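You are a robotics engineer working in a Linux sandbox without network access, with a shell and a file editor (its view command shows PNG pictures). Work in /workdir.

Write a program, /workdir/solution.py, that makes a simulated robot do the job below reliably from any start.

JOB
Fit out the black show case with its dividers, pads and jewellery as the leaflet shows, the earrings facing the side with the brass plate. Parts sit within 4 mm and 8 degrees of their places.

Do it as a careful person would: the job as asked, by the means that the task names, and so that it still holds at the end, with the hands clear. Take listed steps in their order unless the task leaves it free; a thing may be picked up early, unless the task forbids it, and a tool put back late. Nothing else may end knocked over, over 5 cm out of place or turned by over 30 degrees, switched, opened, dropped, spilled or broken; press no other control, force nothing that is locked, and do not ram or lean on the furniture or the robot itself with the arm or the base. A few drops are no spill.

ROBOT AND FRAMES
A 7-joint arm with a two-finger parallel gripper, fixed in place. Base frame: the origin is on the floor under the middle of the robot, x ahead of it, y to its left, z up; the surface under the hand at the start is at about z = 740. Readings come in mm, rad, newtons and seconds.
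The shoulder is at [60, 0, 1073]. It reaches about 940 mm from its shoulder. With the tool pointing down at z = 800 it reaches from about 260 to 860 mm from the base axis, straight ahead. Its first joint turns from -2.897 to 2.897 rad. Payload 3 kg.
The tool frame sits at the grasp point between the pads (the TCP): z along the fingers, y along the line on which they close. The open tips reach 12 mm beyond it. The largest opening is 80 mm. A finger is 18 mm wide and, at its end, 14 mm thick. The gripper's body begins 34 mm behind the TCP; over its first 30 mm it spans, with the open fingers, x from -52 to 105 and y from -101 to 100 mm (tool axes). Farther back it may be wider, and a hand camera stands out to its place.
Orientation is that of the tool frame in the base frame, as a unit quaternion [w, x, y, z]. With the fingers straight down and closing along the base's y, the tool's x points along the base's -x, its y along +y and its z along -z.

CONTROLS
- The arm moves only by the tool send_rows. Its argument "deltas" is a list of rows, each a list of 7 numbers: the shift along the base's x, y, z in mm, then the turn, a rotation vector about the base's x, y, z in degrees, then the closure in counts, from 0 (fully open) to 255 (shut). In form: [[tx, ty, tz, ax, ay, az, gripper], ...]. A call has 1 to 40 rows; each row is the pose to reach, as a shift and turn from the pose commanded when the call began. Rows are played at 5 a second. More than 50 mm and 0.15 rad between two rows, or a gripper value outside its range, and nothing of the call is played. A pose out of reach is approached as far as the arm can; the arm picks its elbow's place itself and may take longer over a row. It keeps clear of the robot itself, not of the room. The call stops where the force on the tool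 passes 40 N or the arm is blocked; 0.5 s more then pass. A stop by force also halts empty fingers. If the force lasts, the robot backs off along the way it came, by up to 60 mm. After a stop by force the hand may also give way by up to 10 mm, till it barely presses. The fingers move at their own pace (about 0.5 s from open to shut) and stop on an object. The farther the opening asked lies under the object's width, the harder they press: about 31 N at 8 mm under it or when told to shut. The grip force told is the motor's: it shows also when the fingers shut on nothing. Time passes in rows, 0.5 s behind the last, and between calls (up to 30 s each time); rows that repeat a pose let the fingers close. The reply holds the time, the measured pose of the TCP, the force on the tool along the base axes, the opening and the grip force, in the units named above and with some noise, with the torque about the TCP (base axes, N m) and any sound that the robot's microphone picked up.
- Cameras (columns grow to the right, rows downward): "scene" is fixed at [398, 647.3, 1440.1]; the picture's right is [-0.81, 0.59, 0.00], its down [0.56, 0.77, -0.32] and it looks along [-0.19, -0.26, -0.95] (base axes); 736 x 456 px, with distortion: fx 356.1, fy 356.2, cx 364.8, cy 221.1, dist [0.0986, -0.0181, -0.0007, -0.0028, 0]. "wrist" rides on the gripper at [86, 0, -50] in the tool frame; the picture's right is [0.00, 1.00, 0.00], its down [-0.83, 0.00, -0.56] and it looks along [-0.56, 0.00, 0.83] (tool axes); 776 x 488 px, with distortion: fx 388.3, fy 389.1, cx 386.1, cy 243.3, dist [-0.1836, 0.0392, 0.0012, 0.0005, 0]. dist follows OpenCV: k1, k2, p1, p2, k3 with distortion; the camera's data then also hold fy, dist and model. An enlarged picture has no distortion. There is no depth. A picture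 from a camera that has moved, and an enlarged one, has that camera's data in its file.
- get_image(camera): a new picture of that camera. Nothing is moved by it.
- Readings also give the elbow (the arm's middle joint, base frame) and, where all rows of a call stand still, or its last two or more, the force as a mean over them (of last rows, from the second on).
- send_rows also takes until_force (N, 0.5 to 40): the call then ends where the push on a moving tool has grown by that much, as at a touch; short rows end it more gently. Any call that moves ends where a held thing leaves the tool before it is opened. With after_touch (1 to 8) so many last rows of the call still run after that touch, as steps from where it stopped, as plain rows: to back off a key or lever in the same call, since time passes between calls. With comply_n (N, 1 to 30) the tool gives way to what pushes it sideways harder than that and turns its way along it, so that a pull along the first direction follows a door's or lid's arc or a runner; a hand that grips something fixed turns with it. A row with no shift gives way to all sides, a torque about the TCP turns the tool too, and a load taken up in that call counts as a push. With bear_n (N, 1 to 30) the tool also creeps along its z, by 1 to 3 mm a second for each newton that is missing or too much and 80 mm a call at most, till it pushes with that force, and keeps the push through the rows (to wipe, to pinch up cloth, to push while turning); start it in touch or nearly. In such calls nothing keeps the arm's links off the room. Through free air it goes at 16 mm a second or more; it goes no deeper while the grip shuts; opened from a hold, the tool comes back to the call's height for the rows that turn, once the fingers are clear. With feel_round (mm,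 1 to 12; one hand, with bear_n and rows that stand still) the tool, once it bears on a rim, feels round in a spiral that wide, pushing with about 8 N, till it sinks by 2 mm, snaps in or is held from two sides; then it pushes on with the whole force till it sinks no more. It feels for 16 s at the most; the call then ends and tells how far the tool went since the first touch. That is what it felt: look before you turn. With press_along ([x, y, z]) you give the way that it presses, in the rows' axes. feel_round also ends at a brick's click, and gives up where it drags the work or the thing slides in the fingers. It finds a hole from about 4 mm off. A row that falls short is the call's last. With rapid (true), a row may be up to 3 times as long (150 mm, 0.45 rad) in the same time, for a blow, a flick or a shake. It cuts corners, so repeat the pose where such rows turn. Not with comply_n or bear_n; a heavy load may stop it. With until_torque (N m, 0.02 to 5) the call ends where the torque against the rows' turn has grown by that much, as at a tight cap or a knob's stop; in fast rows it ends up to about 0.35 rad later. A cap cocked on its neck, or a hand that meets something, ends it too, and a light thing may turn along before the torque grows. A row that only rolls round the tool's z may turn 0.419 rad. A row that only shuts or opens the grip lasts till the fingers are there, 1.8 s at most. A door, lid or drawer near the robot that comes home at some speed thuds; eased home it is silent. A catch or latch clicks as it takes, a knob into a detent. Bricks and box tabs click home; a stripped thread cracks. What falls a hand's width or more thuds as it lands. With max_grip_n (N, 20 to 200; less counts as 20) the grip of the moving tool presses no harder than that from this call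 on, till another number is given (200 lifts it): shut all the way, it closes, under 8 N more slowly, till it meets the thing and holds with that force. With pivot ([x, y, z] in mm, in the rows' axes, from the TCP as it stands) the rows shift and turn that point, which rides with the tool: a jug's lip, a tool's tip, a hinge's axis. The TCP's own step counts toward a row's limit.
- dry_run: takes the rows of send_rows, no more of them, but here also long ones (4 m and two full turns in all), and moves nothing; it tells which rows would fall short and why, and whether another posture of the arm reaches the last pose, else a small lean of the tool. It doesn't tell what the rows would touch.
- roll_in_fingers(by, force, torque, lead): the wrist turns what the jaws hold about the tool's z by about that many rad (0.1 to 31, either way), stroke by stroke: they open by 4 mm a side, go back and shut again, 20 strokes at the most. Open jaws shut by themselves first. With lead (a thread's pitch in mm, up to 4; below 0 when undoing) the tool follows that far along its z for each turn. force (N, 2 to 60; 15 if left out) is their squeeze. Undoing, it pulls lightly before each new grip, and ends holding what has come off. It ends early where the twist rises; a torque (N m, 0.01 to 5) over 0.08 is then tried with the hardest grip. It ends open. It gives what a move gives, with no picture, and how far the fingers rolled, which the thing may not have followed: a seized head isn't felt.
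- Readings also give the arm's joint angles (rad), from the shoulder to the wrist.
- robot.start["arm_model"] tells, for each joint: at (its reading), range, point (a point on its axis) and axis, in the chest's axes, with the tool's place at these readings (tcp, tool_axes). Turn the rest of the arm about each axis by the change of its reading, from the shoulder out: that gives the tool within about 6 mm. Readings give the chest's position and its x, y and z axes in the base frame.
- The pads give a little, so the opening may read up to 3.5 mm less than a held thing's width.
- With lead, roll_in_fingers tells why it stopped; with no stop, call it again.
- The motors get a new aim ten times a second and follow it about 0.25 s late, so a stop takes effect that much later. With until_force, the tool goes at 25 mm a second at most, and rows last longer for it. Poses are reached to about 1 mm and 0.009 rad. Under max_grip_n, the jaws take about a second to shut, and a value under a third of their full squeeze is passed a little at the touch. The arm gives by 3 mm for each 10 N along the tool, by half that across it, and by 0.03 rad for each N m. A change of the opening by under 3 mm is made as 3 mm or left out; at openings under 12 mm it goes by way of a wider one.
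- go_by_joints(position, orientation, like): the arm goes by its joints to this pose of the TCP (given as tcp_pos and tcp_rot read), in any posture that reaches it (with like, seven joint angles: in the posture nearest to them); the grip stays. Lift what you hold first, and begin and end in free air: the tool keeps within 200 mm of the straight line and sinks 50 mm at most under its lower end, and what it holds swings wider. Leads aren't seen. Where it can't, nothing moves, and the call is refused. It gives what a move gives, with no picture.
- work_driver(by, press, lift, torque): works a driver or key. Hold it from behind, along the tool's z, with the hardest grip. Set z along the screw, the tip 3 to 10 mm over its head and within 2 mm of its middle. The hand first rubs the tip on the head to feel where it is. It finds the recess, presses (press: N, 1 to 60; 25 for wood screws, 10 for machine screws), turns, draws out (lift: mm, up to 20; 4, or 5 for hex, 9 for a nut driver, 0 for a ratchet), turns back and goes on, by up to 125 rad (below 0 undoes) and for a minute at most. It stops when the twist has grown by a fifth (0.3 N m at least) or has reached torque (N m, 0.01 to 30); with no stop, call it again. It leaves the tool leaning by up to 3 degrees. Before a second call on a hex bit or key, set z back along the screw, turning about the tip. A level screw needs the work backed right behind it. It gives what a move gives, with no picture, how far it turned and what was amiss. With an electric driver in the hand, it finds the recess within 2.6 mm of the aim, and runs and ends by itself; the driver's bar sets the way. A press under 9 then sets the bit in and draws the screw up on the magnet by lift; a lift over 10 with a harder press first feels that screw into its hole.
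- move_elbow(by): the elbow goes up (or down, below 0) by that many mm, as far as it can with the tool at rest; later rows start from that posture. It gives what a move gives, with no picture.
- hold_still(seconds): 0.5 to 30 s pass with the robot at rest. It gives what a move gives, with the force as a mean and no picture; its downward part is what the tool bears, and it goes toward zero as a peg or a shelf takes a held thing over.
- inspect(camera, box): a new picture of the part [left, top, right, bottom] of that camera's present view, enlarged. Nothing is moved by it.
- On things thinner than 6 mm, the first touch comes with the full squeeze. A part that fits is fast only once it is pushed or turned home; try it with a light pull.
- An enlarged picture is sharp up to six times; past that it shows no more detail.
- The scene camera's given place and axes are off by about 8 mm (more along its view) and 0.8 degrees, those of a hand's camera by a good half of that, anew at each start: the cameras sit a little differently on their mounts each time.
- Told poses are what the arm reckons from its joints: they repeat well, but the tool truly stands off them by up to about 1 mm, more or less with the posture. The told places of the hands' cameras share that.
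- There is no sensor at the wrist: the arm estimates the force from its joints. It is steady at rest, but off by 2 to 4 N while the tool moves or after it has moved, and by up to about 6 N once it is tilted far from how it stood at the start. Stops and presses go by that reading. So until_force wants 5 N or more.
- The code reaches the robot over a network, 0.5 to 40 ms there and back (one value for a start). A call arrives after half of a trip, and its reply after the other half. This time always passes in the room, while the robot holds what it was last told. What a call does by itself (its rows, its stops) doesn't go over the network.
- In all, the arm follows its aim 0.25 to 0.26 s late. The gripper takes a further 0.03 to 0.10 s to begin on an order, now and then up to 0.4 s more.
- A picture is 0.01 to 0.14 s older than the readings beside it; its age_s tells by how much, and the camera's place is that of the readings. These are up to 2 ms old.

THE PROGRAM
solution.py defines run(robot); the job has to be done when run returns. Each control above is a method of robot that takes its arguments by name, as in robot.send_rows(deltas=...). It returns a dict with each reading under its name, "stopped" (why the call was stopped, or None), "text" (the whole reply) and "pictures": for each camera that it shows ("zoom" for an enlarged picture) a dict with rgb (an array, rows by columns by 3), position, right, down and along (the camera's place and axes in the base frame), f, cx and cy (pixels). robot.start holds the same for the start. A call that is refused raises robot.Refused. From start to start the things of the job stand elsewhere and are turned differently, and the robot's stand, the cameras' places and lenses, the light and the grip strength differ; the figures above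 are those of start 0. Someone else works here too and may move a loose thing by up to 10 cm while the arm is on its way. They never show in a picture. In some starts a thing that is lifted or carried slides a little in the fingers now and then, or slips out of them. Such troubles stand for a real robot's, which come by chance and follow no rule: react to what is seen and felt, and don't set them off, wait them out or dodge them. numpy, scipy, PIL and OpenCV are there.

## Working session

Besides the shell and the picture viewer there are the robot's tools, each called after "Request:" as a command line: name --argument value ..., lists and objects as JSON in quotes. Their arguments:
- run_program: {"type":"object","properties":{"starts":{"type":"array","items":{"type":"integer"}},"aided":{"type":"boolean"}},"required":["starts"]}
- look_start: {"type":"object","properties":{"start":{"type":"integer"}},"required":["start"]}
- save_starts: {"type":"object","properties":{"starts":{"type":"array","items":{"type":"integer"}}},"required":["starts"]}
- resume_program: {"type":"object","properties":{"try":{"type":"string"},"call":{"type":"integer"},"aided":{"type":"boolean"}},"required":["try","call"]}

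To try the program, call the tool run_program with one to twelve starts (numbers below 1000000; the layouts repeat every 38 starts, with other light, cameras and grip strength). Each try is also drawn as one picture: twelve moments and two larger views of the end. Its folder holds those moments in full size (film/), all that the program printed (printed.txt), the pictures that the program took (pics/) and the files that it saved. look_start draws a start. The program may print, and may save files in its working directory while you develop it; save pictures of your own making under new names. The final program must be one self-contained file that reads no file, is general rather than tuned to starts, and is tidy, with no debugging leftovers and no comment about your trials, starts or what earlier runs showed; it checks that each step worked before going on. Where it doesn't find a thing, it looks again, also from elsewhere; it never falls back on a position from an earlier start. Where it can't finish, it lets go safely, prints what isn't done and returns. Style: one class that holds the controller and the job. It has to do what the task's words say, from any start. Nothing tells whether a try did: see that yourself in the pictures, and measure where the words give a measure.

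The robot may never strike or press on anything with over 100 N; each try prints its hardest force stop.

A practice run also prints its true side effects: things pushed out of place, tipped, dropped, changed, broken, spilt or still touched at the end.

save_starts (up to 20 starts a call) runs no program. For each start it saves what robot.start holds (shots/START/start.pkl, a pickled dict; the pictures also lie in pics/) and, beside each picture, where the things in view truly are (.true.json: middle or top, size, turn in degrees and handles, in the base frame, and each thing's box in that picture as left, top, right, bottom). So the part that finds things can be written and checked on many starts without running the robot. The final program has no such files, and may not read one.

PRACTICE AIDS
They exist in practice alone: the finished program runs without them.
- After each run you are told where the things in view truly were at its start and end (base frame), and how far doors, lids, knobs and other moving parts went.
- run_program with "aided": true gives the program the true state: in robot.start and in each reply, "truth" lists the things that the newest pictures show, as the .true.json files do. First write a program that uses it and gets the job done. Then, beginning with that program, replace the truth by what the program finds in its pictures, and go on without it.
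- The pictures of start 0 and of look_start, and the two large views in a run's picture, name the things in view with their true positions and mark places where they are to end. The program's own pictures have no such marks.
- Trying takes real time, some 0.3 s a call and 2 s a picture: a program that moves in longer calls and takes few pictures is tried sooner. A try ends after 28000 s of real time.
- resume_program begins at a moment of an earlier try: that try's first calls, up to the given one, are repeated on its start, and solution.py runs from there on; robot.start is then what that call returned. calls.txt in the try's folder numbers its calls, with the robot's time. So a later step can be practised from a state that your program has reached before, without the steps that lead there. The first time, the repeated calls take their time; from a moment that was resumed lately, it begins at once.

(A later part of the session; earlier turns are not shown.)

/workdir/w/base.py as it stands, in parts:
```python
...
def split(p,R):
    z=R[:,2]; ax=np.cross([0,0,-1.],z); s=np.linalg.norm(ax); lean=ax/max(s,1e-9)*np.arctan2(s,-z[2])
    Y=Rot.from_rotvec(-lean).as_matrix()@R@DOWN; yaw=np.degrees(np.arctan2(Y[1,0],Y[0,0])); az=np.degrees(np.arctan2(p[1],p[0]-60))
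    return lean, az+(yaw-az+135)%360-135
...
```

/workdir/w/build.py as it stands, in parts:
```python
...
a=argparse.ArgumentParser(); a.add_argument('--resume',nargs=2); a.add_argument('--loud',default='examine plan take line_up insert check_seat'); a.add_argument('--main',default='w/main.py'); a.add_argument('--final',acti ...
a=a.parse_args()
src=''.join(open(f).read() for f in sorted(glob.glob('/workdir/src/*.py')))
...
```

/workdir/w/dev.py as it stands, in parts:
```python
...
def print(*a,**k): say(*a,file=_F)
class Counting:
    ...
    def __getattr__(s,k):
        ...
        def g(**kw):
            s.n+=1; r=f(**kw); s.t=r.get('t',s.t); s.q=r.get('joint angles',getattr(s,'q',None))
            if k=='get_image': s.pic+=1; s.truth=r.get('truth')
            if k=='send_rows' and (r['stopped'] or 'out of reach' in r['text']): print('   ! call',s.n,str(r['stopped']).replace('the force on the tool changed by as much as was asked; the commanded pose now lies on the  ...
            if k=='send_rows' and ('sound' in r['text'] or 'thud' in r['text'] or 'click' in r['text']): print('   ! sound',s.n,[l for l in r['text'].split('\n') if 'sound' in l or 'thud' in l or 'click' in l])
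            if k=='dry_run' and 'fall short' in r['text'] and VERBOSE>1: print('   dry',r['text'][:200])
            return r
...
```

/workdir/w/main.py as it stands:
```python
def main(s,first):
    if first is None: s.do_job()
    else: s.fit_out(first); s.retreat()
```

Request:
run_program --starts '[2001,2004,2007,2010,2013,2016,2019,2022,2025,2028,2031,2034]' --aided false

```text
start 2001: the program ran to its end; ended at 394 s after 254 calls; force stops 0; side effects: none; picture: runs/048_start2001/film.png
truly, at the start (base frame, mm): black show case middle [506.0, 361.0, 764.0], turned -46.0 degrees; long divider middle [406.0, 263.0, 765.0], turned -46.0 degrees; short divider middle [381.0, 239.0, 765.0], turned -46.0 degrees; short divider middle [356.0, 214.0, 765.0], turned -46.0 degrees; cream slotted pad middle [399.0, 536.0, 758.0], turned -46.0 degrees; pink earring card middle [794.0, 132.0, 785.0], turned -46.0 degrees; cream slotted pad middle [408.0, 725.0, 749.0], turned 45.0 degrees; black earring card middle [675.0, 253.0, 785.0], turned -46.0 degrees; cream slotted pad middle [320.0, 459.0, 758.0], turned -46.0 degrees; teal earring card middle [735.0, 192.0, 785.0], turned -46.0 degrees; blue finger pad middle [283.0, 636.0, 770.0], turned -8.0 degrees; gold band ring middle [170.0, 558.0, 753.0], turned 157.0 degrees; narrow gold bangle middle [178.0, 422.0, 755.0], turned 99.0 degrees; blue finger pad middle [583.0, 148.0, 770.0], turned 178.0 degrees; silver band ring middle [458.0, 82.0, 753.0], turned -104.0 degrees; narrow silver bangle middle [511.0, 11.0, 754.0], turned 68.0 degrees
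truly, at the end (base frame, mm): black show case middle [506.0, 361.0, 764.0], turned -46.0 degrees; long divider middle [506.0, 361.0, 766.0], turned -46.0 degrees; short divider middle [534.0, 333.0, 766.0], turned -136.0 degrees; short divider middle [479.0, 390.0, 766.0], turned -136.0 degrees; cream slotted pad middle [535.0, 389.0, 764.0], turned -46.0 degrees; pink earring card middle [794.0, 131.0, 785.0], turned -46.0 degrees; cream slotted pad middle [464.0, 746.0, 750.0], turned 46.0 degrees; black earring card middle [675.0, 253.0, 785.0], turned -46.0 degrees; cream slotted pad middle [479.0, 447.0, 764.0], turned -46.0 degrees; teal earring card middle [734.0, 192.0, 785.0], turned -46.0 degrees; blue finger pad middle [283.0, 636.0, 770.0], turned -8.0 degrees; gold band ring middle [170.0, 558.0, 753.0], turned 157.0 degrees; narrow gold bangle middle [178.0, 422.0, 755.0], turned 99.0 degrees; blue finger pad middle [583.0, 148.0, 770.0], turned 178.0 degrees; silver band ring middle [458.0, 82.0, 753.0], turned -104.0 degrees; narrow silver bangle middle [511.0, 11.0, 754.0], turned 68.0 degrees
Not done: the cream at [80. 40.] mm in the case.
Not done: the blue at [-80. -40.] mm in the case.
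Not done: the red at [  0. -40.] mm in the case.
Not done: the blue at [ 80. -40.] mm in the case.
Not done: the silver bangle at [  0. -40.] mm in the case.
Not done: the gold ring at [-80. -40.] mm in the case.
Not done: the gold bangle at [  0. -40.] mm in the case.
Not done: the silver ring at [ 80. -40.] mm in the case.
Not done: the black card at [ 0. 40.] mm in the case.
Not done: the teal card at [80. 40.] mm in the case.
Not done: the pink card at [-80.  40.] mm in the case.

start 2004: the program ran to its end; ended at 772 s after 546 calls; force stops 0; side effects: none; picture: runs/048_start2004/film.png
truly, at the start (base frame, mm): black show case middle [503.0, 352.0, 764.0], turned -45.0 degrees; long divider middle [405.0, 252.0, 765.0], turned -45.0 degrees; short divider middle [380.0, 228.0, 765.0], turned -45.0 degrees; short divider middle [355.0, 203.0, 765.0], turned -45.0 degrees; cream slotted pad middle [370.0, 511.0, 758.0], turned -54.0 degrees; pink earring card middle [794.0, 126.0, 785.0], turned -45.0 degrees; cream slotted pad middle [316.0, 602.0, 758.0], turned -45.0 degrees; black earring card middle [674.0, 246.0, 785.0], turned -45.0 degrees; cream slotted pad middle [281.0, 423.0, 758.0], turned -150.0 degrees; teal earring card middle [734.0, 186.0, 785.0], turned -45.0 degrees; blue finger pad middle [168.0, 556.0, 770.0], turned -155.0 degrees; gold band ring middle [262.0, 291.0, 753.0], turned 151.0 degrees; narrow gold bangle middle [152.0, 410.0, 755.0], turned 37.0 degrees; blue finger pad middle [591.0, 126.0, 770.0], turned 16.0 degrees; silver band ring middle [479.0, 134.0, 753.0], turned 67.0 degrees; narrow silver bangle middle [696.0, 90.0, 755.0], turned 150.0 degrees
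truly, at the end (base frame, mm): black show case middle [503.0, 352.0, 764.0], turned -45.0 degrees; long divider middle [503.0, 352.0, 766.0], turned -45.0 degrees; short divider middle [532.0, 324.0, 766.0], turned -135.0 degrees; short divider middle [475.0, 380.0, 766.0], turned -135.0 degrees; cream slotted pad middle [531.0, 380.0, 764.0], turned -45.0 degrees; pink earring card middle [472.0, 434.0, 794.0], turned -45.0 degrees; cream slotted pad middle [588.0, 323.0, 764.0], turned 135.0 degrees; black earring card middle [529.0, 378.0, 794.0], turned -45.0 degrees; cream slotted pad middle [475.0, 436.0, 764.0], turned -45.0 degrees; teal earring card middle [585.0, 322.0, 794.0], turned -45.0 degrees; blue finger pad middle [532.0, 267.0, 776.0], turned 135.0 degrees; gold band ring middle [419.0, 381.0, 764.0], turned 150.0 degrees; narrow gold bangle middle [475.0, 324.0, 778.0], turned 23.0 degrees; blue finger pad middle [419.0, 380.0, 776.0], turned 45.0 degrees; silver band ring middle [533.0, 267.0, 764.0], turned 67.0 degrees; narrow silver bangle middle [475.0, 324.0, 766.0], turned 164.0 degrees

start 2007: the program ran to its end; ended at 826 s after 578 calls; force stops 0; side effects: none; picture: runs/048_start2007/film.png
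truly, at the start (base frame, mm): black show case middle [423.0, 414.0, 764.0], turned -46.0 degrees; long divider middle [322.0, 317.0, 765.0], turned -46.0 degrees; short divider middle [297.0, 292.0, 765.0], turned -46.0 degrees; short divider middle [272.0, 268.0, 765.0], turned -46.0 degrees; cream slotted pad middle [317.0, 589.0, 758.0], turned -46.0 degrees; pink earring card middle [709.0, 182.0, 785.0], turned -46.0 degrees; cream slotted pad middle [280.0, 701.0, 758.0], turned -6.0 degrees; black earring card middle [591.0, 305.0, 785.0], turned -46.0 degrees; cream slotted pad middle [238.0, 513.0, 758.0], turned -46.0 degrees; teal earring card middle [650.0, 243.0, 785.0], turned -46.0 degrees; blue finger pad middle [91.0, 589.0, 770.0], turned 64.0 degrees; gold band ring middle [49.0, 466.0, 753.0], turned 22.0 degrees; narrow gold bangle middle [144.0, 473.0, 755.0], turned 150.0 degrees; blue finger pad middle [555.0, 201.0, 770.0], turned -83.0 degrees; silver band ring middle [674.0, 135.0, 753.0], turned 1.0 degrees; narrow silver bangle middle [458.0, 148.0, 755.0], turned -20.0 degrees
truly, at the end (base frame, mm): black show case middle [423.0, 414.0, 764.0], turned -46.0 degrees; long divider middle [424.0, 413.0, 766.0], turned -46.0 degrees; short divider middle [451.0, 385.0, 766.0], turned -136.0 degrees; short divider middle [396.0, 443.0, 766.0], turned -136.0 degrees; cream slotted pad middle [451.0, 441.0, 764.0], turned -46.0 degrees; pink earring card middle [394.0, 497.0, 794.0], turned -46.0 degrees; cream slotted pad middle [508.0, 384.0, 764.0], turned 134.0 degrees; black earring card middle [449.0, 439.0, 794.0], turned -46.0 degrees; cream slotted pad middle [397.0, 500.0, 764.0], turned -46.0 degrees; teal earring card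 middle [504.0, 382.0, 794.0], turned -46.0 degrees; blue finger pad middle [450.0, 328.0, 776.0], turned 44.0 degrees; gold band ring middle [339.0, 444.0, 764.0], turned 7.0 degrees; narrow gold bangle middle [394.0, 387.0, 778.0], turned 120.0 degrees; blue finger pad middle [339.0, 444.0, 776.0], turned -46.0 degrees; silver band ring middle [450.0, 329.0, 764.0], turned 32.0 degrees; narrow silver bangle middle [393.0, 387.0, 766.0], turned -5.0 degrees

start 2010: the program ran to its end; ended at 414 s after 209 calls; force stops 0; side effects: none; picture: runs/048_start2010/film.png
truly, at the start (base frame, mm): black show case middle [550.0, 317.0, 764.0], turned -42.0 degrees; long divider middle [456.0, 214.0, 765.0], turned -42.0 degrees; short divider middle [432.0, 188.0, 765.0], turned -42.0 degrees; short divider middle [409.0, 162.0, 765.0], turned -42.0 degrees; cream slotted pad middle [449.0, 509.0, 758.0], turned 14.0 degrees; pink earring card middle [851.0, 106.0, 785.0], turned -42.0 degrees; cream slotted pad middle [369.0, 603.0, 758.0], turned 97.0 degrees; black earring card middle [725.0, 220.0, 785.0], turned -42.0 degrees; cream slotted pad middle [358.0, 404.0, 758.0], turned -42.0 degrees; teal earring card middle [788.0, 163.0, 785.0], turned -42.0 degrees; blue finger pad middle [294.0, 481.0, 770.0], turned -12.0 degrees; gold band ring middle [192.0, 449.0, 753.0], turned 131.0 degrees; narrow gold bangle middle [271.0, 314.0, 755.0], turned 180.0 degrees; blue finger pad middle [648.0, 100.0, 770.0], turned -13.0 degrees; silver band ring middle [637.0, -63.0, 753.0], turned 118.0 degrees; narrow silver bangle middle [557.0, -10.0, 754.0], turned 138.0 degrees
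truly, at the end (base frame, mm): black show case middle [550.0, 317.0, 764.0], turned -42.0 degrees; long divider middle [331.0, 196.0, 751.0], turned -42.0 degrees; short divider middle [432.0, 188.0, 765.0], turned -42.0 degrees; short divider middle [409.0, 162.0, 765.0], turned -42.0 degrees; cream slotted pad middle [449.0, 509.0, 758.0], turned 14.0 degrees; pink earring card middle [851.0, 106.0, 785.0], turned -42.0 degrees; cream slotted pad middle [369.0, 603.0, 758.0], turned 97.0 degrees; black earring card middle [725.0, 220.0, 785.0], turned -42.0 degrees; cream slotted pad middle [358.0, 404.0, 758.0], turned -42.0 degrees; teal earring card middle [788.0, 163.0, 785.0], turned -42.0 degrees; blue finger pad middle [294.0, 481.0, 770.0], turned -12.0 degrees; gold band ring middle [192.0, 449.0, 753.0], turned 131.0 degrees; narrow gold bangle middle [271.0, 314.0, 755.0], turned 180.0 degrees; blue finger pad middle [648.0, 100.0, 770.0], turned -13.0 degrees; silver band ring middle [637.0, -63.0, 753.0], turned 118.0 degrees; narrow silver bangle middle [557.0, -10.0, 754.0], turned 138.0 degrees
Not done: the pale wood long at [0. 0.] mm in the case.
Not done: the pale wood short at [-40.   0.] mm in the case.
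Not done: the pale wood short at [40.  0.] mm in the case.
Not done: the cream at [-80.  40.] mm in the case.
Not done: the cream at [ 0. 40.] mm in the case.
Not done: the cream at [80. 40.] mm in the case.
Not done: the blue at [-80. -40.] mm in the case.
Not done: the red at [  0. -40.] mm in the case.
Not done: the blue at [ 80. -40.] mm in the case.
Not done: the silver bangle at [  0. -40.] mm in the case.
Not done: the gold ring at [-80. -40.] mm in the case.
Not done: the gold bangle at [  0. -40.] mm in the case.
Not done: the silver ring at [ 80. -40.] mm in the case.
Not done: the black card at [ 0. 40.] mm in the case.
Not done: the teal card at [80. 40.] mm in the case.
Not done: the pink card at [-80.  40.] mm in the case.

start 2013: the program ran to its end; ended at 1152 s after 771 calls; force stops 0; side effects: none; picture: runs/048_start2013/film.png
truly, at the start (base frame, mm): black show case middle [591.0, 421.0, 764.0], turned -46.0 degrees; long divider middle [491.0, 324.0, 765.0], turned -46.0 degrees; short divider middle [466.0, 299.0, 765.0], turned -46.0 degrees; short divider middle [440.0, 275.0, 765.0], turned -46.0 degrees; cream slotted pad middle [484.0, 596.0, 758.0], turned -46.0 degrees; pink earring card middle [878.0, 191.0, 785.0], turned -46.0 degrees; cream slotted pad middle [408.0, 675.0, 758.0], turned -46.0 degrees; black earring card middle [760.0, 313.0, 785.0], turned -46.0 degrees; cream slotted pad middle [348.0, 460.0, 758.0], turned 120.0 degrees; teal earring card middle [819.0, 252.0, 785.0], turned -46.0 degrees; blue finger pad middle [329.0, 599.0, 770.0], turned -46.0 degrees; gold band ring middle [236.0, 519.0, 753.0], turned -168.0 degrees; narrow gold bangle middle [268.0, 396.0, 752.0],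 turned -107.0 degrees; blue finger pad middle [693.0, 205.0, 770.0], turned 139.0 degrees; silver band ring middle [664.0, 136.0, 753.0], turned -159.0 degrees; narrow silver bangle middle [602.0, 61.0, 753.0], turned -115.0 degrees
truly, at the end (base frame, mm): black show case middle [591.0, 421.0, 764.0], turned -46.0 degrees; long divider middle [592.0, 421.0, 766.0], turned -46.0 degrees; short divider middle [619.0, 393.0, 766.0], turned -136.0 degrees; short divider middle [564.0, 450.0, 766.0], turned -136.0 degrees; cream slotted pad middle [620.0, 450.0, 764.0], turned -46.0 degrees; pink earring card middle [562.0, 504.0, 794.0], turned -46.0 degrees; cream slotted pad middle [676.0, 391.0, 764.0], turned 134.0 degrees; black earring card middle [617.0, 448.0, 794.0], turned -46.0 degrees; cream slotted pad middle [564.0, 507.0, 764.0], turned 134.0 degrees; teal earring card middle [674.0, 389.0, 794.0], turned -46.0 degrees; blue finger pad middle [507.0, 452.0, 776.0], turned -46.0 degrees; gold band ring middle [508.0, 452.0, 764.0], turned 180.0 degrees; narrow gold bangle middle [563.0, 394.0, 778.0], turned -108.0 degrees; blue finger pad middle [618.0, 336.0, 776.0], turned 134.0 degrees; silver band ring middle [618.0, 336.0, 764.0], turned -160.0 degrees; narrow silver bangle middle [562.0, 394.0, 766.0], turned -101.0 degrees

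start 2016: the program ran to its end; ended at 767 s after 559 calls; force stops 0; side effects: none; picture: runs/048_start2016/film.png
truly, at the start (base frame, mm): black show case middle [558.0, 7.0, 764.0], turned -90.0 degrees; long divider middle [418.0, 8.0, 765.0], turned -90.0 degrees; short divider middle [383.0, 8.0, 765.0], turned -90.0 degrees; short divider middle [348.0, 8.0, 765.0], turned -90.0 degrees; cream slotted pad middle [615.0, 204.0, 758.0], turned 149.0 degrees; pink earring card middle [602.0, -358.0, 785.0], turned -90.0 degrees; cream slotted pad middle [605.0, 317.0, 758.0], turned -90.0 degrees; black earring card middle [603.0, -188.0, 785.0], turned -90.0 degrees; cream slotted pad middle [484.0, 218.0, 758.0], turned -91.0 degrees; teal earring card middle [602.0, -273.0, 785.0], turned -90.0 degrees; blue finger pad middle [480.0, 392.0, 770.0], turned 177.0 degrees; gold band ring middle [372.0, 199.0, 753.0], turned -101.0 degrees; narrow gold bangle middle [335.0, 302.0, 755.0], turned 78.0 degrees; blue finger pad middle [468.0, -173.0, 770.0], turned 2.0 degrees; silver band ring middle [534.0, -249.0, 753.0], turned -104.0 degrees; narrow silver bangle middle [395.0, -322.0, 755.0], turned 38.0 degrees
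truly, at the end (base frame, mm): black show case middle [558.0, 7.0, 764.0], turned -90.0 degrees; long divider middle [559.0, 7.0, 766.0], turned -90.0 degrees; short divider middle [558.0, -33.0, 766.0], turned 180.0 degrees; short divider middle [558.0, 47.0, 766.0], turned 180.0 degrees; cream slotted pad middle [598.0, 6.0, 764.0], turned -90.0 degrees; pink earring card middle [595.0, 87.0, 794.0], turned -90.0 degrees; cream slotted pad middle [598.0, -73.0, 764.0], turned 90.0 degrees; black earring card middle [595.0, 7.0, 794.0], turned -90.0 degrees; cream slotted pad middle [598.0, 87.0, 764.0], turned -90.0 degrees; teal earring card middle [595.0, -72.0, 794.0], turned -90.0 degrees; blue finger pad middle [518.0, -73.0, 776.0], turned 179.0 degrees; gold band ring middle [519.0, 87.0, 764.0], turned -115.0 degrees; narrow gold bangle middle [519.0, 8.0, 778.0], turned 48.0 degrees; blue finger pad middle [519.0, 87.0, 776.0], turned 0.0 degrees; silver band ring middle [519.0, -72.0, 764.0], turned -106.0 degrees; narrow silver bangle middle [518.0, 7.0, 766.0], turned 53.0 degrees

start 2019: the program ran to its end; ended at 5894 s after 4308 calls; force stops 1, the hardest at 66 N; side effects: none; picture: runs/048_start2019/film.png
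truly, at the start (base frame, mm): black show case middle [447.0, 434.0, 764.0], turned -44.0 degrees; long divider middle [350.0, 334.0, 765.0], turned -44.0 degrees; short divider middle [325.0, 309.0, 765.0], turned -44.0 degrees; short divider middle [301.0, 283.0, 765.0], turned -44.0 degrees; cream slotted pad middle [346.0, 624.0, 758.0], turned 170.0 degrees; pink earring card middle [741.0, 213.0, 785.0], turned -44.0 degrees; cream slotted pad middle [254.0, 720.0, 758.0], turned 55.0 degrees; black earring card middle [619.0, 331.0, 785.0], turned -44.0 degrees; cream slotted pad middle [258.0, 545.0, 758.0], turned -133.0 degrees; teal earring card middle [680.0, 272.0, 785.0], turned -44.0 degrees; blue finger pad middle [92.0, 623.0, 770.0], turned -149.0 degrees; gold band ring middle [226.0, 403.0, 753.0], turned -93.0 degrees; narrow gold bangle middle [42.0, 514.0, 755.0], turned -41.0 degrees; blue finger pad middle [546.0, 248.0, 770.0], turned -44.0 degrees; silver band ring middle [417.0, 220.0, 753.0], turned -65.0 degrees; narrow silver bangle middle [534.0, 103.0, 755.0], turned -65.0 degrees
truly, at the end (base frame, mm): black show case middle [492.0, 402.0, 764.0], turned -42.0 degrees; long divider middle [492.0, 402.0, 766.0], turned -42.0 degrees; short divider middle [522.0, 375.0, 766.0], turned -132.0 degrees; short divider middle [462.0, 428.0, 766.0], turned -132.0 degrees; cream slotted pad middle [519.0, 431.0, 764.0], turned 138.0 degrees; pink earring card middle [758.0, 191.0, 785.0], turned -46.0 degrees; cream slotted pad middle [578.0, 378.0, 764.0], turned -42.0 degrees; black earring card middle [640.0, 313.0, 785.0], turned -46.0 degrees; cream slotted pad middle [459.0, 486.0, 764.0], turned -42.0 degrees; teal earring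 card middle [699.0, 252.0, 785.0], turned -46.0 degrees; blue finger pad middle [407.0, 393.0, 772.0], turned -179.0 degrees; gold band ring middle [268.0, 350.0, 753.0], turned -79.0 degrees; narrow gold bangle middle [41.0, 510.0, 755.0], turned -41.0 degrees; blue finger pad middle [524.0, 319.0, 776.0], turned 48.0 degrees; silver band ring middle [416.0, 215.0, 753.0], turned -65.0 degrees; narrow silver bangle middle [466.0, 370.0, 766.0], turned -43.0 degrees
Not done: the gold ring at [-80. -40.] mm in the case.
Not done: the gold bangle at [  0. -40.] mm in the case.
Not done: the silver ring at [ 80. -40.] mm in the case.
Not done: the black card at [ 0. 40.] mm in the case.
Not done: the teal card at [80. 40.] mm in the case.
Not done: the pink card at [-80.  40.] mm in the case.

start 2022: the program ran to its end; ended at 726 s after 537 calls; force stops 0; side effects: none; picture: runs/048_start2022/film.png
truly, at the start (base frame, mm): black show case middle [491.0, 366.0, 764.0], turned -45.0 degrees; long divider middle [392.0, 268.0, 765.0], turned -45.0 degrees; short divider middle [367.0, 243.0, 765.0], turned -45.0 degrees; short divider middle [342.0, 219.0, 765.0], turned -45.0 degrees; cream slotted pad middle [397.0, 568.0, 758.0], turned 118.0 degrees; pink earring card middle [781.0, 139.0, 785.0], turned -45.0 degrees; cream slotted pad middle [305.0, 618.0, 758.0], turned -45.0 degrees; black earring card middle [661.0, 260.0, 785.0], turned -45.0 degrees; cream slotted pad middle [304.0, 463.0, 758.0], turned -45.0 degrees; teal earring card middle [721.0, 200.0, 785.0], turned -45.0 degrees; blue finger pad middle [132.0, 466.0, 770.0], turned 101.0 degrees; gold band ring middle [157.0, 601.0, 753.0], turned -24.0 degrees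; narrow gold bangle middle [169.0, 335.0, 752.0], turned 104.0 degrees; blue finger pad middle [586.0, 179.0, 770.0], turned -45.0 degrees; silver band ring middle [441.0, 109.0, 753.0], turned 95.0 degrees; narrow silver bangle middle [520.0, 2.0, 755.0], turned -65.0 degrees
truly, at the end (base frame, mm): black show case middle [491.0, 367.0, 764.0], turned -45.0 degrees; long divider middle [491.0, 367.0, 766.0], turned -45.0 degrees; short divider middle [519.0, 338.0, 766.0], turned -135.0 degrees; short divider middle [463.0, 395.0, 766.0], turned -135.0 degrees; cream slotted pad middle [520.0, 395.0, 764.0], turned 135.0 degrees; pink earring card middle [461.0, 449.0, 794.0], turned -45.0 degrees; cream slotted pad middle [576.0, 338.0, 764.0], turned 135.0 degrees; black earring card middle [517.0, 393.0, 794.0], turned -45.0 degrees; cream slotted pad middle [463.0, 452.0, 764.0], turned -45.0 degrees; teal earring card middle [573.0, 336.0, 794.0], turned -45.0 degrees; blue finger pad middle [407.0, 396.0, 776.0], turned 45.0 degrees; gold band ring middle [407.0, 396.0, 764.0], turned -38.0 degrees; narrow gold bangle middle [463.0, 338.0, 778.0], turned 89.0 degrees; blue finger pad middle [519.0, 282.0, 776.0], turned -45.0 degrees; silver band ring middle [520.0, 282.0, 764.0], turned 95.0 degrees; narrow silver bangle middle [463.0, 339.0, 766.0], turned -50.0 degrees

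start 2025: the program ran to its end; ended at 782 s after 557 calls; force stops 0; side effects: none; picture: runs/048_start2025/film.png
truly, at the start (base frame, mm): black show case middle [724.0, -152.0, 764.0], turned -89.0 degrees; long divider middle [584.0, -155.0, 765.0], turned -89.0 degrees; short divider middle [549.0, -156.0, 765.0], turned -89.0 degrees; short divider middle [514.0, -157.0, 765.0], turned -89.0 degrees; cream slotted pad middle [765.0, 49.0, 758.0], turned -89.0 degrees; pink earring card middle [778.0, -516.0, 785.0], turned -89.0 degrees; cream slotted pad middle [816.0, 175.0, 758.0], turned 61.0 degrees; black earring card middle [774.0, -346.0, 785.0], turned -89.0 degrees; cream slotted pad middle [588.0, 128.0, 758.0], turned -14.0 degrees; teal earring card middle [776.0, -431.0, 785.0], turned -89.0 degrees; blue finger pad middle [650.0, 253.0, 770.0], turned 44.0 degrees; gold band ring middle [476.0, 116.0, 750.0], turned -139.0 degrees; narrow gold bangle middle [511.0, -26.0, 755.0], turned -165.0 degrees; blue finger pad middle [664.0, -354.0, 770.0], turned -89.0 degrees; silver band ring middle [703.0, -533.0, 753.0], turned -6.0 degrees; narrow silver bangle middle [522.0, -503.0, 755.0], turned -18.0 degrees
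truly, at the end (base frame, mm): black show case middle [724.0, -152.0, 764.0], turned -89.0 degrees; long divider middle [724.0, -152.0, 766.0], turned -89.0 degrees; short divider middle [725.0, -192.0, 766.0], turned -179.0 degrees; short divider middle [723.0, -112.0, 766.0], turned -179.0 degrees; cream slotted pad middle [765.0, -151.0, 764.0], turned -89.0 degrees; pink earring card middle [758.0, -70.0, 794.0], turned -89.0 degrees; cream slotted pad middle [766.0, -231.0, 764.0], turned -89.0 degrees; black earring card middle [761.0, -152.0, 794.0], turned -89.0 degrees; cream slotted pad middle [762.0, -71.0, 764.0], turned 91.0 degrees; teal earring card middle [764.0, -230.0, 794.0], turned -89.0 degrees; blue finger pad middle [683.0, -73.0, 776.0], turned 1.0 degrees; gold band ring middle [683.0, -73.0, 764.0], turned -144.0 degrees; narrow gold bangle middle [684.0, -153.0, 778.0], turned -166.0 degrees; blue finger pad middle [686.0, -233.0, 776.0], turned -89.0 degrees; silver band ring middle [687.0, -233.0, 764.0], turned 9.0 degrees; narrow silver bangle middle [683.0, -153.0, 766.0], turned -4.0 degrees

start 2028: the program ran to its end; ended at 778 s after 561 calls; force stops 0; side effects: none; picture: runs/048_start2028/film.png
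truly, at the start (base frame, mm): black show case middle [600.0, 345.0, 764.0], turned -44.0 degrees; long divider middle [503.0, 244.0, 765.0], turned -44.0 degrees; short divider middle [479.0, 218.0, 765.0], turned -44.0 degrees; short divider middle [455.0, 193.0, 765.0], turned -44.0 degrees; cream slotted pad middle [504.0, 518.0, 758.0], turned 38.0 degrees; pink earring card middle [896.0, 126.0, 785.0], turned -44.0 degrees; cream slotted pad middle [413.0, 630.0, 758.0], turned -86.0 degrees; black earring card middle [773.0, 243.0, 785.0], turned -44.0 degrees; cream slotted pad middle [410.0, 436.0, 758.0], turned -44.0 degrees; teal earring card middle [834.0, 185.0, 785.0], turned -44.0 degrees; blue finger pad middle [253.0, 554.0, 770.0], turned 134.0 degrees; gold band ring middle [234.0, 353.0, 744.0], turned -76.0 degrees; narrow gold bangle middle [315.0, 298.0, 755.0], turned -26.0 degrees; blue finger pad middle [700.0, 160.0, 770.0], turned -44.0 degrees; silver band ring middle [774.0, -36.0, 753.0], turned 151.0 degrees; narrow silver bangle middle [642.0, 8.0, 755.0], turned 165.0 degrees
truly, at the end (base frame, mm): black show case middle [600.0, 345.0, 764.0], turned -44.0 degrees; long divider middle [600.0, 345.0, 766.0], turned -44.0 degrees; short divider middle [629.0, 318.0, 766.0], turned -134.0 degrees; short divider middle [571.0, 373.0, 766.0], turned -134.0 degrees; cream slotted pad middle [627.0, 374.0, 764.0], turned 136.0 degrees; pink earring card middle [568.0, 428.0, 794.0], turned -43.0 degrees; cream slotted pad middle [685.0, 318.0, 764.0], turned 136.0 degrees; black earring card middle [625.0, 371.0, 794.0], turned -44.0 degrees; cream slotted pad middle [569.0, 429.0, 764.0], turned -43.0 degrees; teal earring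 card middle [683.0, 316.0, 794.0], turned -44.0 degrees; blue finger pad middle [514.0, 372.0, 776.0], turned 136.0 degrees; gold band ring middle [515.0, 372.0, 764.0], turned -76.0 degrees; narrow gold bangle middle [573.0, 316.0, 778.0], turned -41.0 degrees; blue finger pad middle [630.0, 261.0, 776.0], turned -44.0 degrees; silver band ring middle [631.0, 262.0, 764.0], turned 165.0 degrees; narrow silver bangle middle [573.0, 317.0, 766.0], turned -180.0 degrees

start 2031: the program ran to its end; ended at 954 s after 679 calls; force stops 0; side effects: none; picture: runs/048_start2031/film.png
truly, at the start (base frame, mm): black show case middle [563.0, 540.0, 764.0], turned 127.0 degrees; long divider middle [450.0, 428.0, 765.0], turned -47.0 degrees; short divider middle [424.0, 404.0, 765.0], turned -47.0 degrees; short divider middle [399.0, 380.0, 765.0], turned -47.0 degrees; cream slotted pad middle [447.0, 701.0, 758.0], turned -47.0 degrees; pink earring card middle [836.0, 291.0, 785.0], turned -47.0 degrees; cream slotted pad middle [371.0, 781.0, 758.0], turned -47.0 degrees; black earring card middle [719.0, 415.0, 785.0], turned -47.0 degrees; cream slotted pad middle [367.0, 625.0, 758.0], turned -47.0 degrees; teal earring card middle [777.0, 353.0, 785.0], turned -47.0 degrees; blue finger pad middle [212.0, 667.0, 770.0], turned 2.0 degrees; gold band ring middle [474.0, 258.0, 751.0], turned 73.0 degrees; narrow gold bangle middle [289.0, 557.0, 755.0], turned -25.0 degrees; blue finger pad middle [653.0, 351.0, 770.0], turned -68.0 degrees; silver band ring middle [797.0, 213.0, 753.0], turned 170.0 degrees; narrow silver bangle middle [652.0, 143.0, 755.0], turned -149.0 degrees
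truly, at the end (base frame, mm): black show case middle [563.0, 540.0, 764.0], turned 127.0 degrees; long divider middle [563.0, 540.0, 766.0], turned 127.0 degrees; short divider middle [539.0, 572.0, 766.0], turned -143.0 degrees; short divider middle [587.0, 508.0, 766.0], turned -143.0 degrees; cream slotted pad middle [531.0, 516.0, 764.0], turned -53.0 degrees; pink earring card middle [581.0, 454.0, 794.0], turned 127.0 degrees; cream slotted pad middle [483.0, 580.0, 764.0], turned -53.0 degrees; black earring card middle [533.0, 518.0, 794.0], turned 127.0 degrees; cream slotted pad middle [579.0, 452.0, 764.0], turned -53.0 degrees; teal earring card middle [486.0, 583.0, 794.0], turned 127.0 degrees; blue finger pad middle [644.0, 500.0, 776.0], turned -143.0 degrees; gold band ring middle [644.0, 500.0, 764.0], turned -28.0 degrees; narrow gold bangle middle [596.0, 565.0, 778.0], turned -40.0 degrees; blue finger pad middle [548.0, 628.0, 776.0], turned -53.0 degrees; silver band ring middle [549.0, 629.0, 764.0], turned 171.0 degrees; narrow silver bangle middle [595.0, 564.0, 766.0], turned -133.0 degrees

start 2034: the program ran to its end; ended at 774 s after 549 calls; force stops 0; side effects: none; picture: runs/048_start2034/film.png
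truly, at the start (base frame, mm): black show case middle [572.0, 372.0, 764.0], turned -47.0 degrees; long divider middle [470.0, 276.0, 765.0], turned -47.0 degrees; short divider middle [444.0, 252.0, 765.0], turned -47.0 degrees; short divider middle [419.0, 228.0, 765.0], turned -47.0 degrees; cream slotted pad middle [467.0, 548.0, 758.0], turned -47.0 degrees; pink earring card middle [856.0, 138.0, 785.0], turned -47.0 degrees; cream slotted pad middle [369.0, 648.0, 758.0], turned 141.0 degrees; black earring card middle [739.0, 262.0, 785.0], turned -47.0 degrees; cream slotted pad middle [387.0, 473.0, 758.0], turned -47.0 degrees; teal earring card middle [797.0, 200.0, 785.0], turned -47.0 degrees; blue finger pad middle [283.0, 581.0, 770.0], turned -1.0 degrees; gold band ring middle [499.0, 148.0, 753.0], turned -131.0 degrees; narrow gold bangle middle [317.0, 403.0, 755.0], turned -98.0 degrees; blue finger pad middle [701.0, 153.0, 770.0], turned 3.0 degrees; silver band ring middle [594.0, 131.0, 753.0], turned -29.0 degrees; narrow silver bangle middle [646.0, -23.0, 755.0], turned 112.0 degrees
truly, at the end (base frame, mm): black show case middle [572.0, 372.0, 764.0], turned -47.0 degrees; long divider middle [572.0, 372.0, 766.0], turned -47.0 degrees; short divider middle [599.0, 343.0, 766.0], turned -137.0 degrees; short divider middle [544.0, 402.0, 766.0], turned -137.0 degrees; cream slotted pad middle [600.0, 400.0, 764.0], turned -47.0 degrees; pink earring card middle [543.0, 455.0, 794.0], turned -47.0 degrees; cream slotted pad middle [656.0, 341.0, 764.0], turned -47.0 degrees; black earring card middle [598.0, 398.0, 794.0], turned -47.0 degrees; cream slotted pad middle [545.0, 458.0, 764.0], turned -47.0 degrees; teal earring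 card middle [654.0, 338.0, 794.0], turned -47.0 degrees; blue finger pad middle [488.0, 403.0, 776.0], turned -47.0 degrees; gold band ring middle [488.0, 404.0, 764.0], turned -116.0 degrees; narrow gold bangle middle [542.0, 345.0, 778.0], turned -113.0 degrees; blue finger pad middle [598.0, 286.0, 776.0], turned 43.0 degrees; silver band ring middle [599.0, 287.0, 764.0], turned -29.0 degrees; narrow silver bangle middle [542.0, 345.0, 766.0], turned 129.0 degrees
```

```bash
cd /workdir; cat > w/pics.py <<'E'
import sys,glob,os
from PIL import Image, ImageDraw
d=sys.argv[1]; a,b,st=map(int,sys.argv[2].split(':')); cols=int(sys.argv[3]); w=int(sys.argv[4]); h=w*488//776
fs=sorted(glob.glob(f'/workdir/runs/{d}/pics/*_wrist.png'),key=lambda f:int(os.path.basename(f).split('_')[0]))
print(len(fs),'pictures'); idx=list(range(len(fs)))[a:b or None:st]
m=Image.new('RGB',(cols*w,-(-len(idx)//cols)*h))
for k,i in enumerate(idx):
    im=Image.open(fs[i]).rotate(180).resize((w,h)); ImageDraw.Draw(im).text((4,4),str(i),fill='yellow'); m.paste(im,(w*(k%cols),h*(k//cols)))
m.save(sys.argv[5] if len(sys.argv)>5 else '/workdir/w/m.png')
E
python w/pics.py 048_start2001 -20:0:1 5 340 w/m1.png; python w/pics.py 048_start2010 -40:0:2 5 340 w/m2.png
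```

```text
59 pictures
43 pictures
```

View /workdir/w/m1.png

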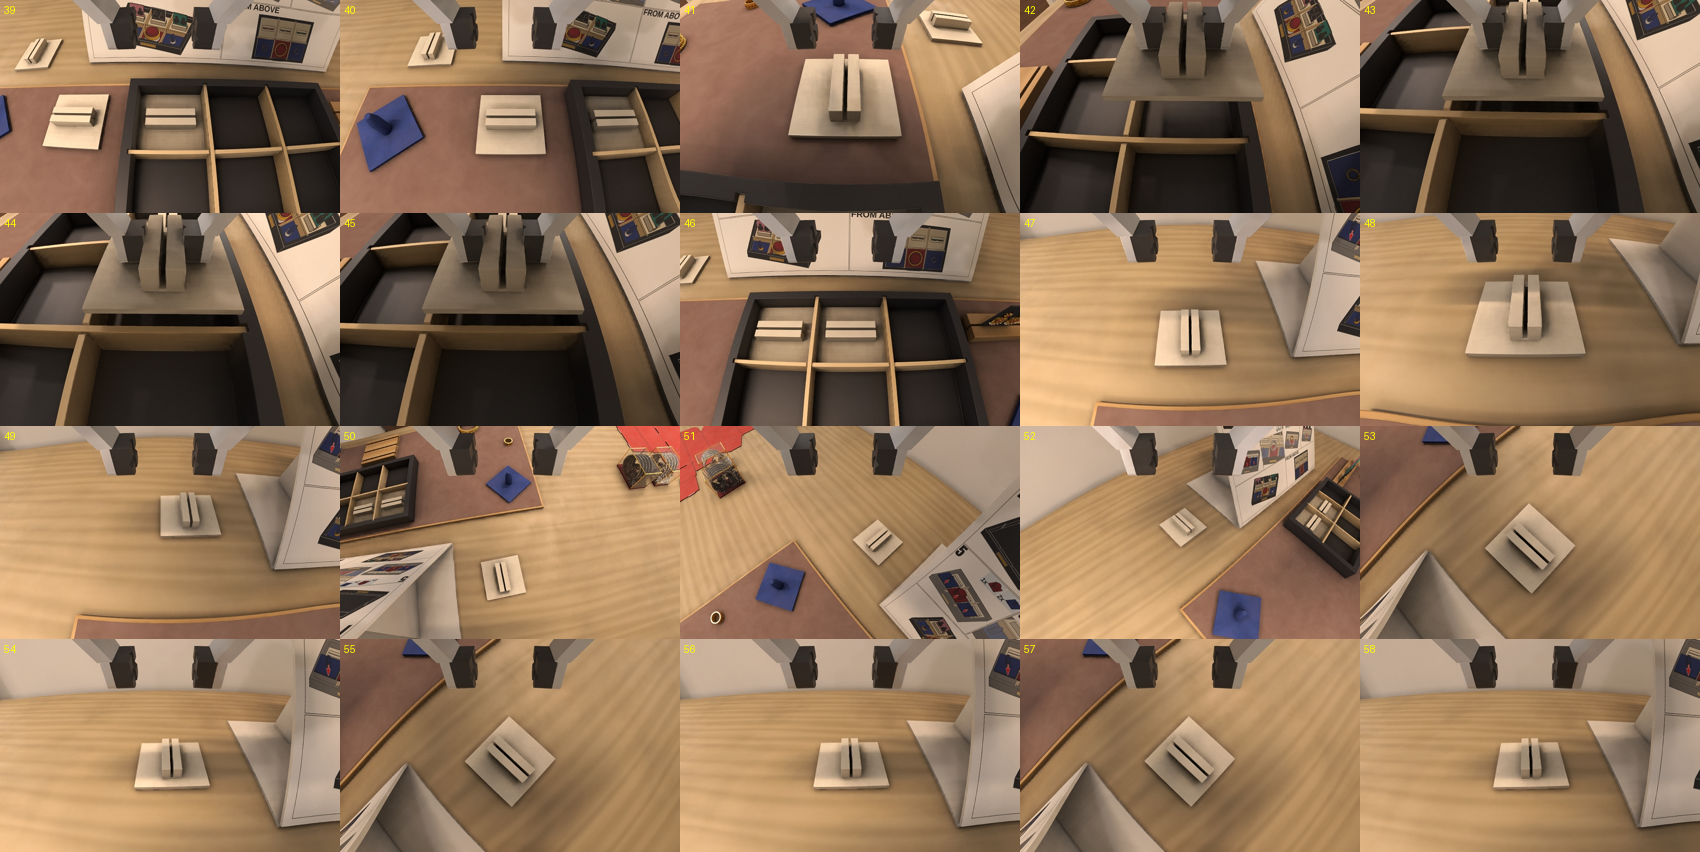

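View /workdir/w/m2.png

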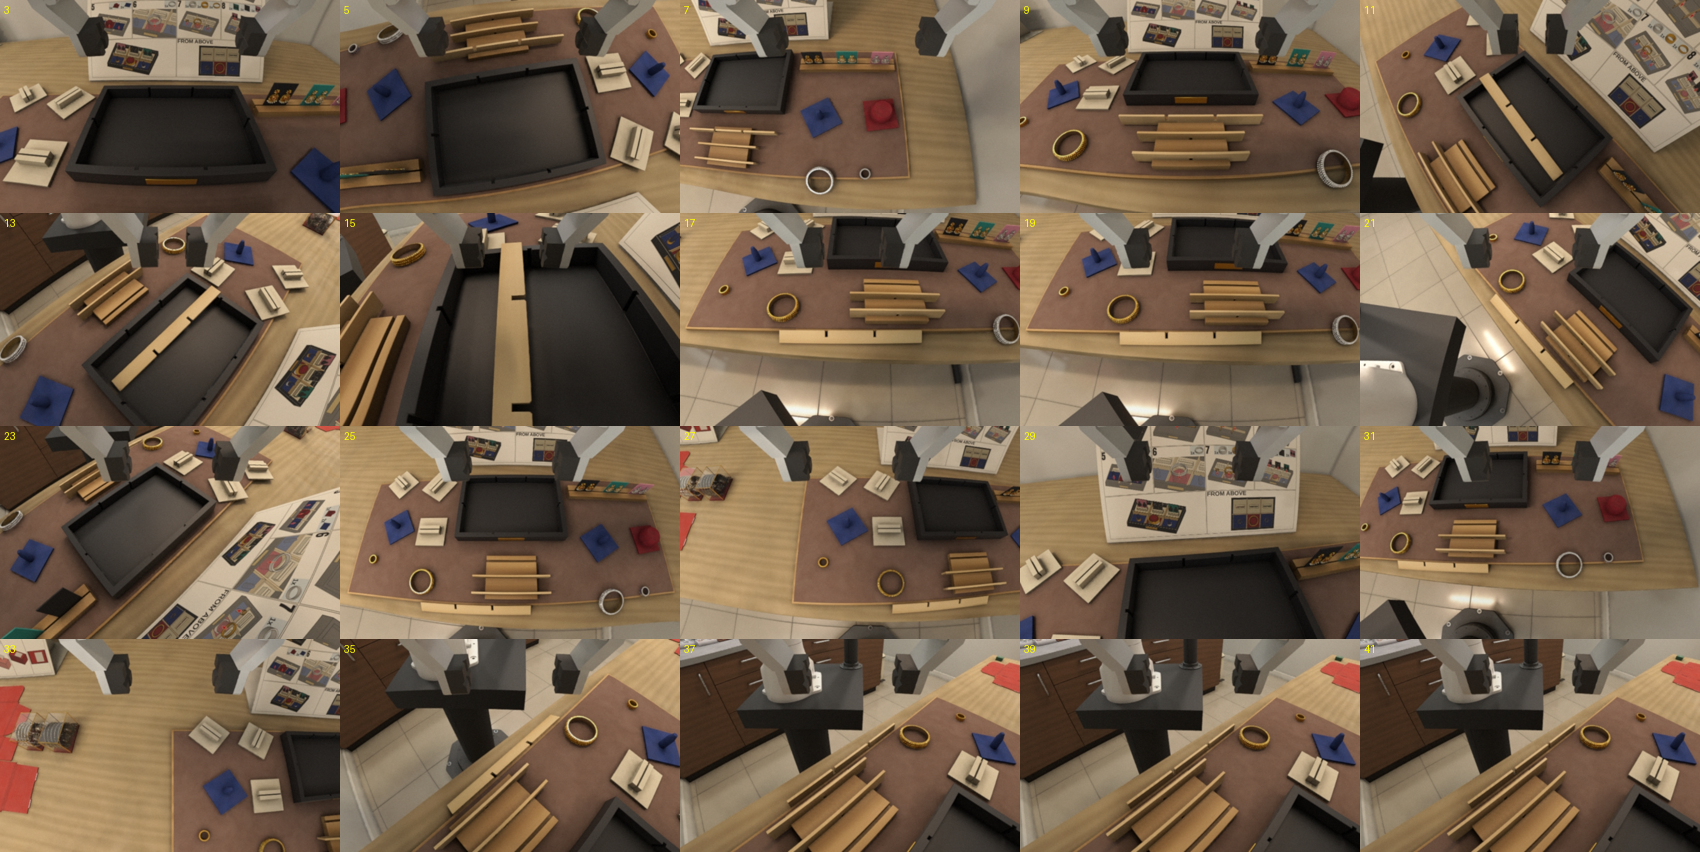

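```bash
cd /workdir; python w/pics.py 048_start2019 48:108:2 6 300 w/m1.png; grep -n "def run" -A75 w/dev.py | sed -n '22,75p' | cut -c1-220
```

```text
561 pictures
59-                extra=''
60-                if name=='refit_held': extra=brief(pose_of(axes=TOOL_DOWN)@s.hold)
61-                if name=='take': extra='open %.1f'%s.opening
62-                print('  ',name,*[brief(x) for x in a if not isinstance(x,list)][:2],'->',brief(r),' '.join(sup[n:][-6:]),extra,'v%d'%(len(LOG['views'])-1))
63-            return r
64-        g.__name__=name; setattr(s,name,g)
65-    for name in LOUD.split():
66-        if hasattr(s,name): wrap(name,True)
67-    for name in 'fit_part travel view_of refit refit_case refit_held refit_base is_there examine seek_case take line_up'.split():
68-        if name not in LOUD.split(): wrap(name,False)
69-    s.dev=lambda *a: print('     ',*[brief(x) if not (isinstance(x,np.ndarray) and x.shape!=(4,4)) else str(x.ravel()) for x in a])
70-    try: main(s,RESUME[1] if RESUME else None)
71-    except Exception as e: traceback.print_exc(file=_F); say('EXC',repr(e))
72-    finally:
73-        print('end t %.0f real %.0f'%(R.t,time.time()-t0)); say('seated',sum(p.seat is not None for p in s.parts),'real %.0f'%(time.time()-t0))
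74-        LOG['start']={k:(v if k!='pictures' else {'wrist':{a:b for a,b in v['wrist'].items() if a!='rgb'}}) for k,v in R.start.items() if k not in ('text','truth')}
75-        pickle.dump(LOG,open('log.pkl','wb'))
```

View /workdir/w/m1.png

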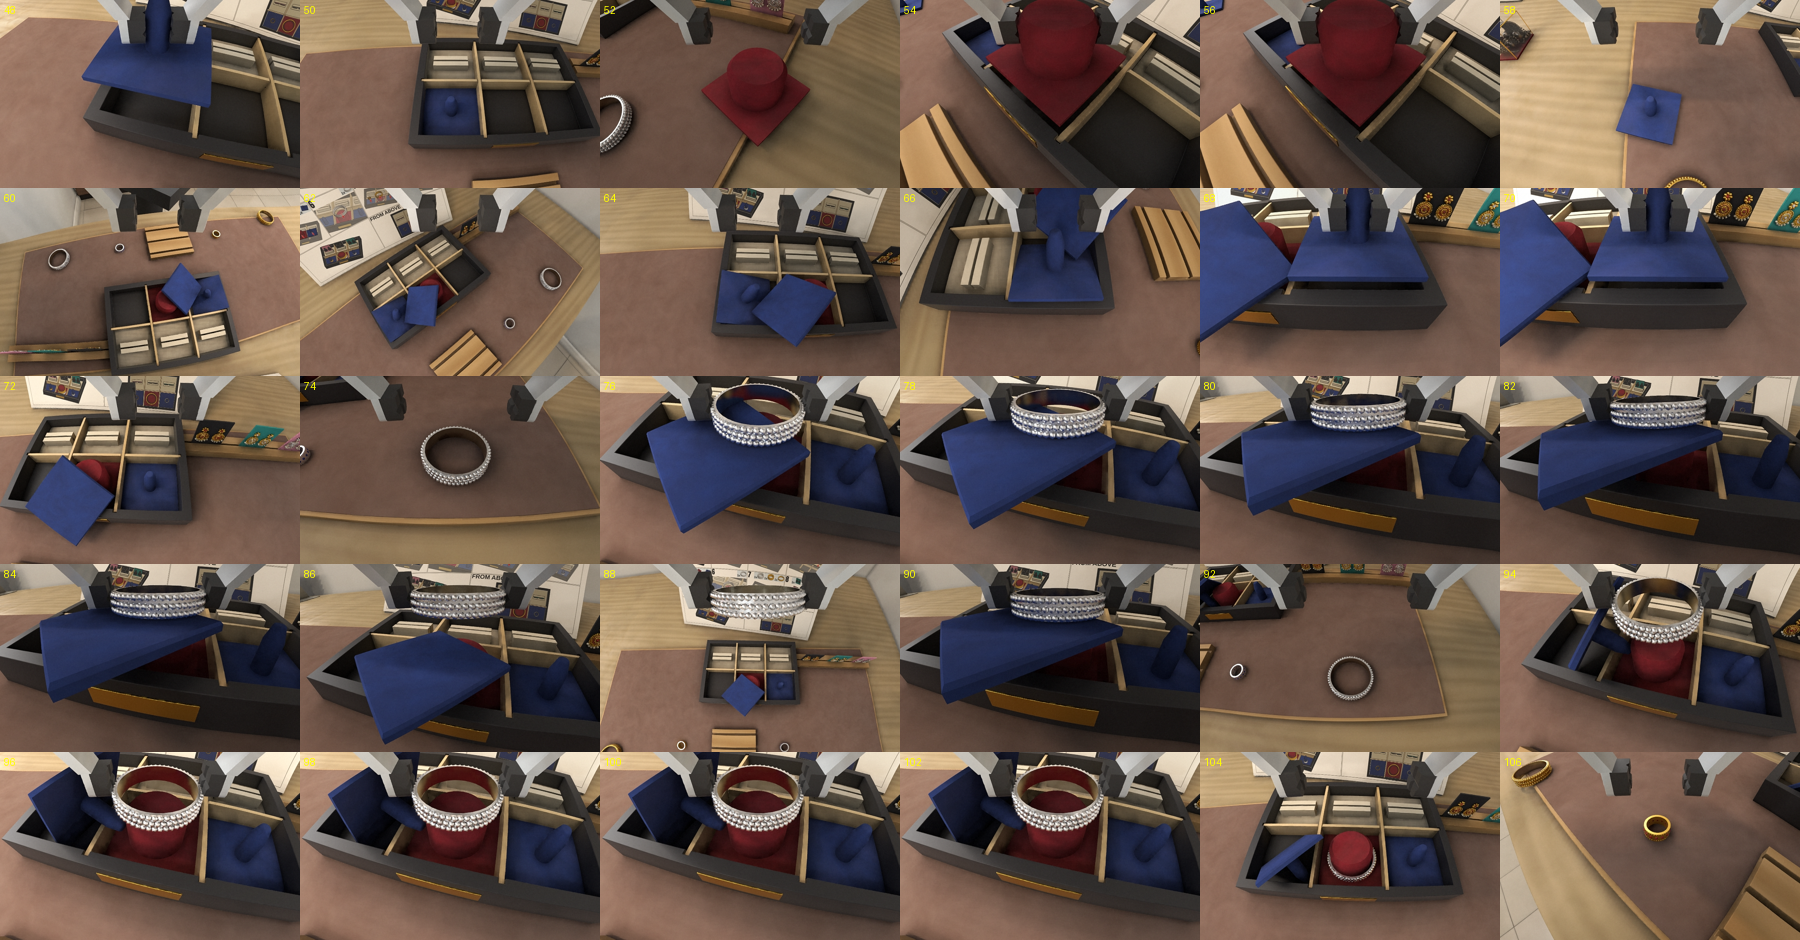

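```bash
cd /workdir; ls -ld --time-style=full-iso runs/048_start20{01,19,22,34}/printed.txt | awk '{print $7,$9}'; python - <<'E'
p='w/dev.py'; s=open(p).read()
s=s.replace("            s.n+=1; r=f(**kw);","            if s.n>LIMIT: raise RuntimeError('call limit')\n            s.n+=1; r=f(**kw);")
open(p,'w').write(s)
p='w/build.py'; s=open(p).read()
s=s.replace("a=a.parse_args()","a.add_argument('--limit',type=int,default=1300); a=a.parse_args()").replace("\\nLOUD=","\\nLIMIT={a.limit}\\nLOUD=")
open(p,'w').write(s)
E
python w/build.py --limit 330 --loud "take put_in plan topple check_seat drag_divider stand_up bring_nearer push_upright examine"; grep -n "^LIMIT" solution.py; python w/pics.py 048_start2019 57:63:1 3 600 w/m1.png
```

```text
20:54:27.006400492 runs/048_start2001/printed.txt
22:57:52.642754528 runs/048_start2019/printed.txt
20:44:26.273300151 runs/048_start2022/printed.txt
20:44:48.590372840 runs/048_start2034/printed.txt
2032:LIMIT=330
561 pictures
```

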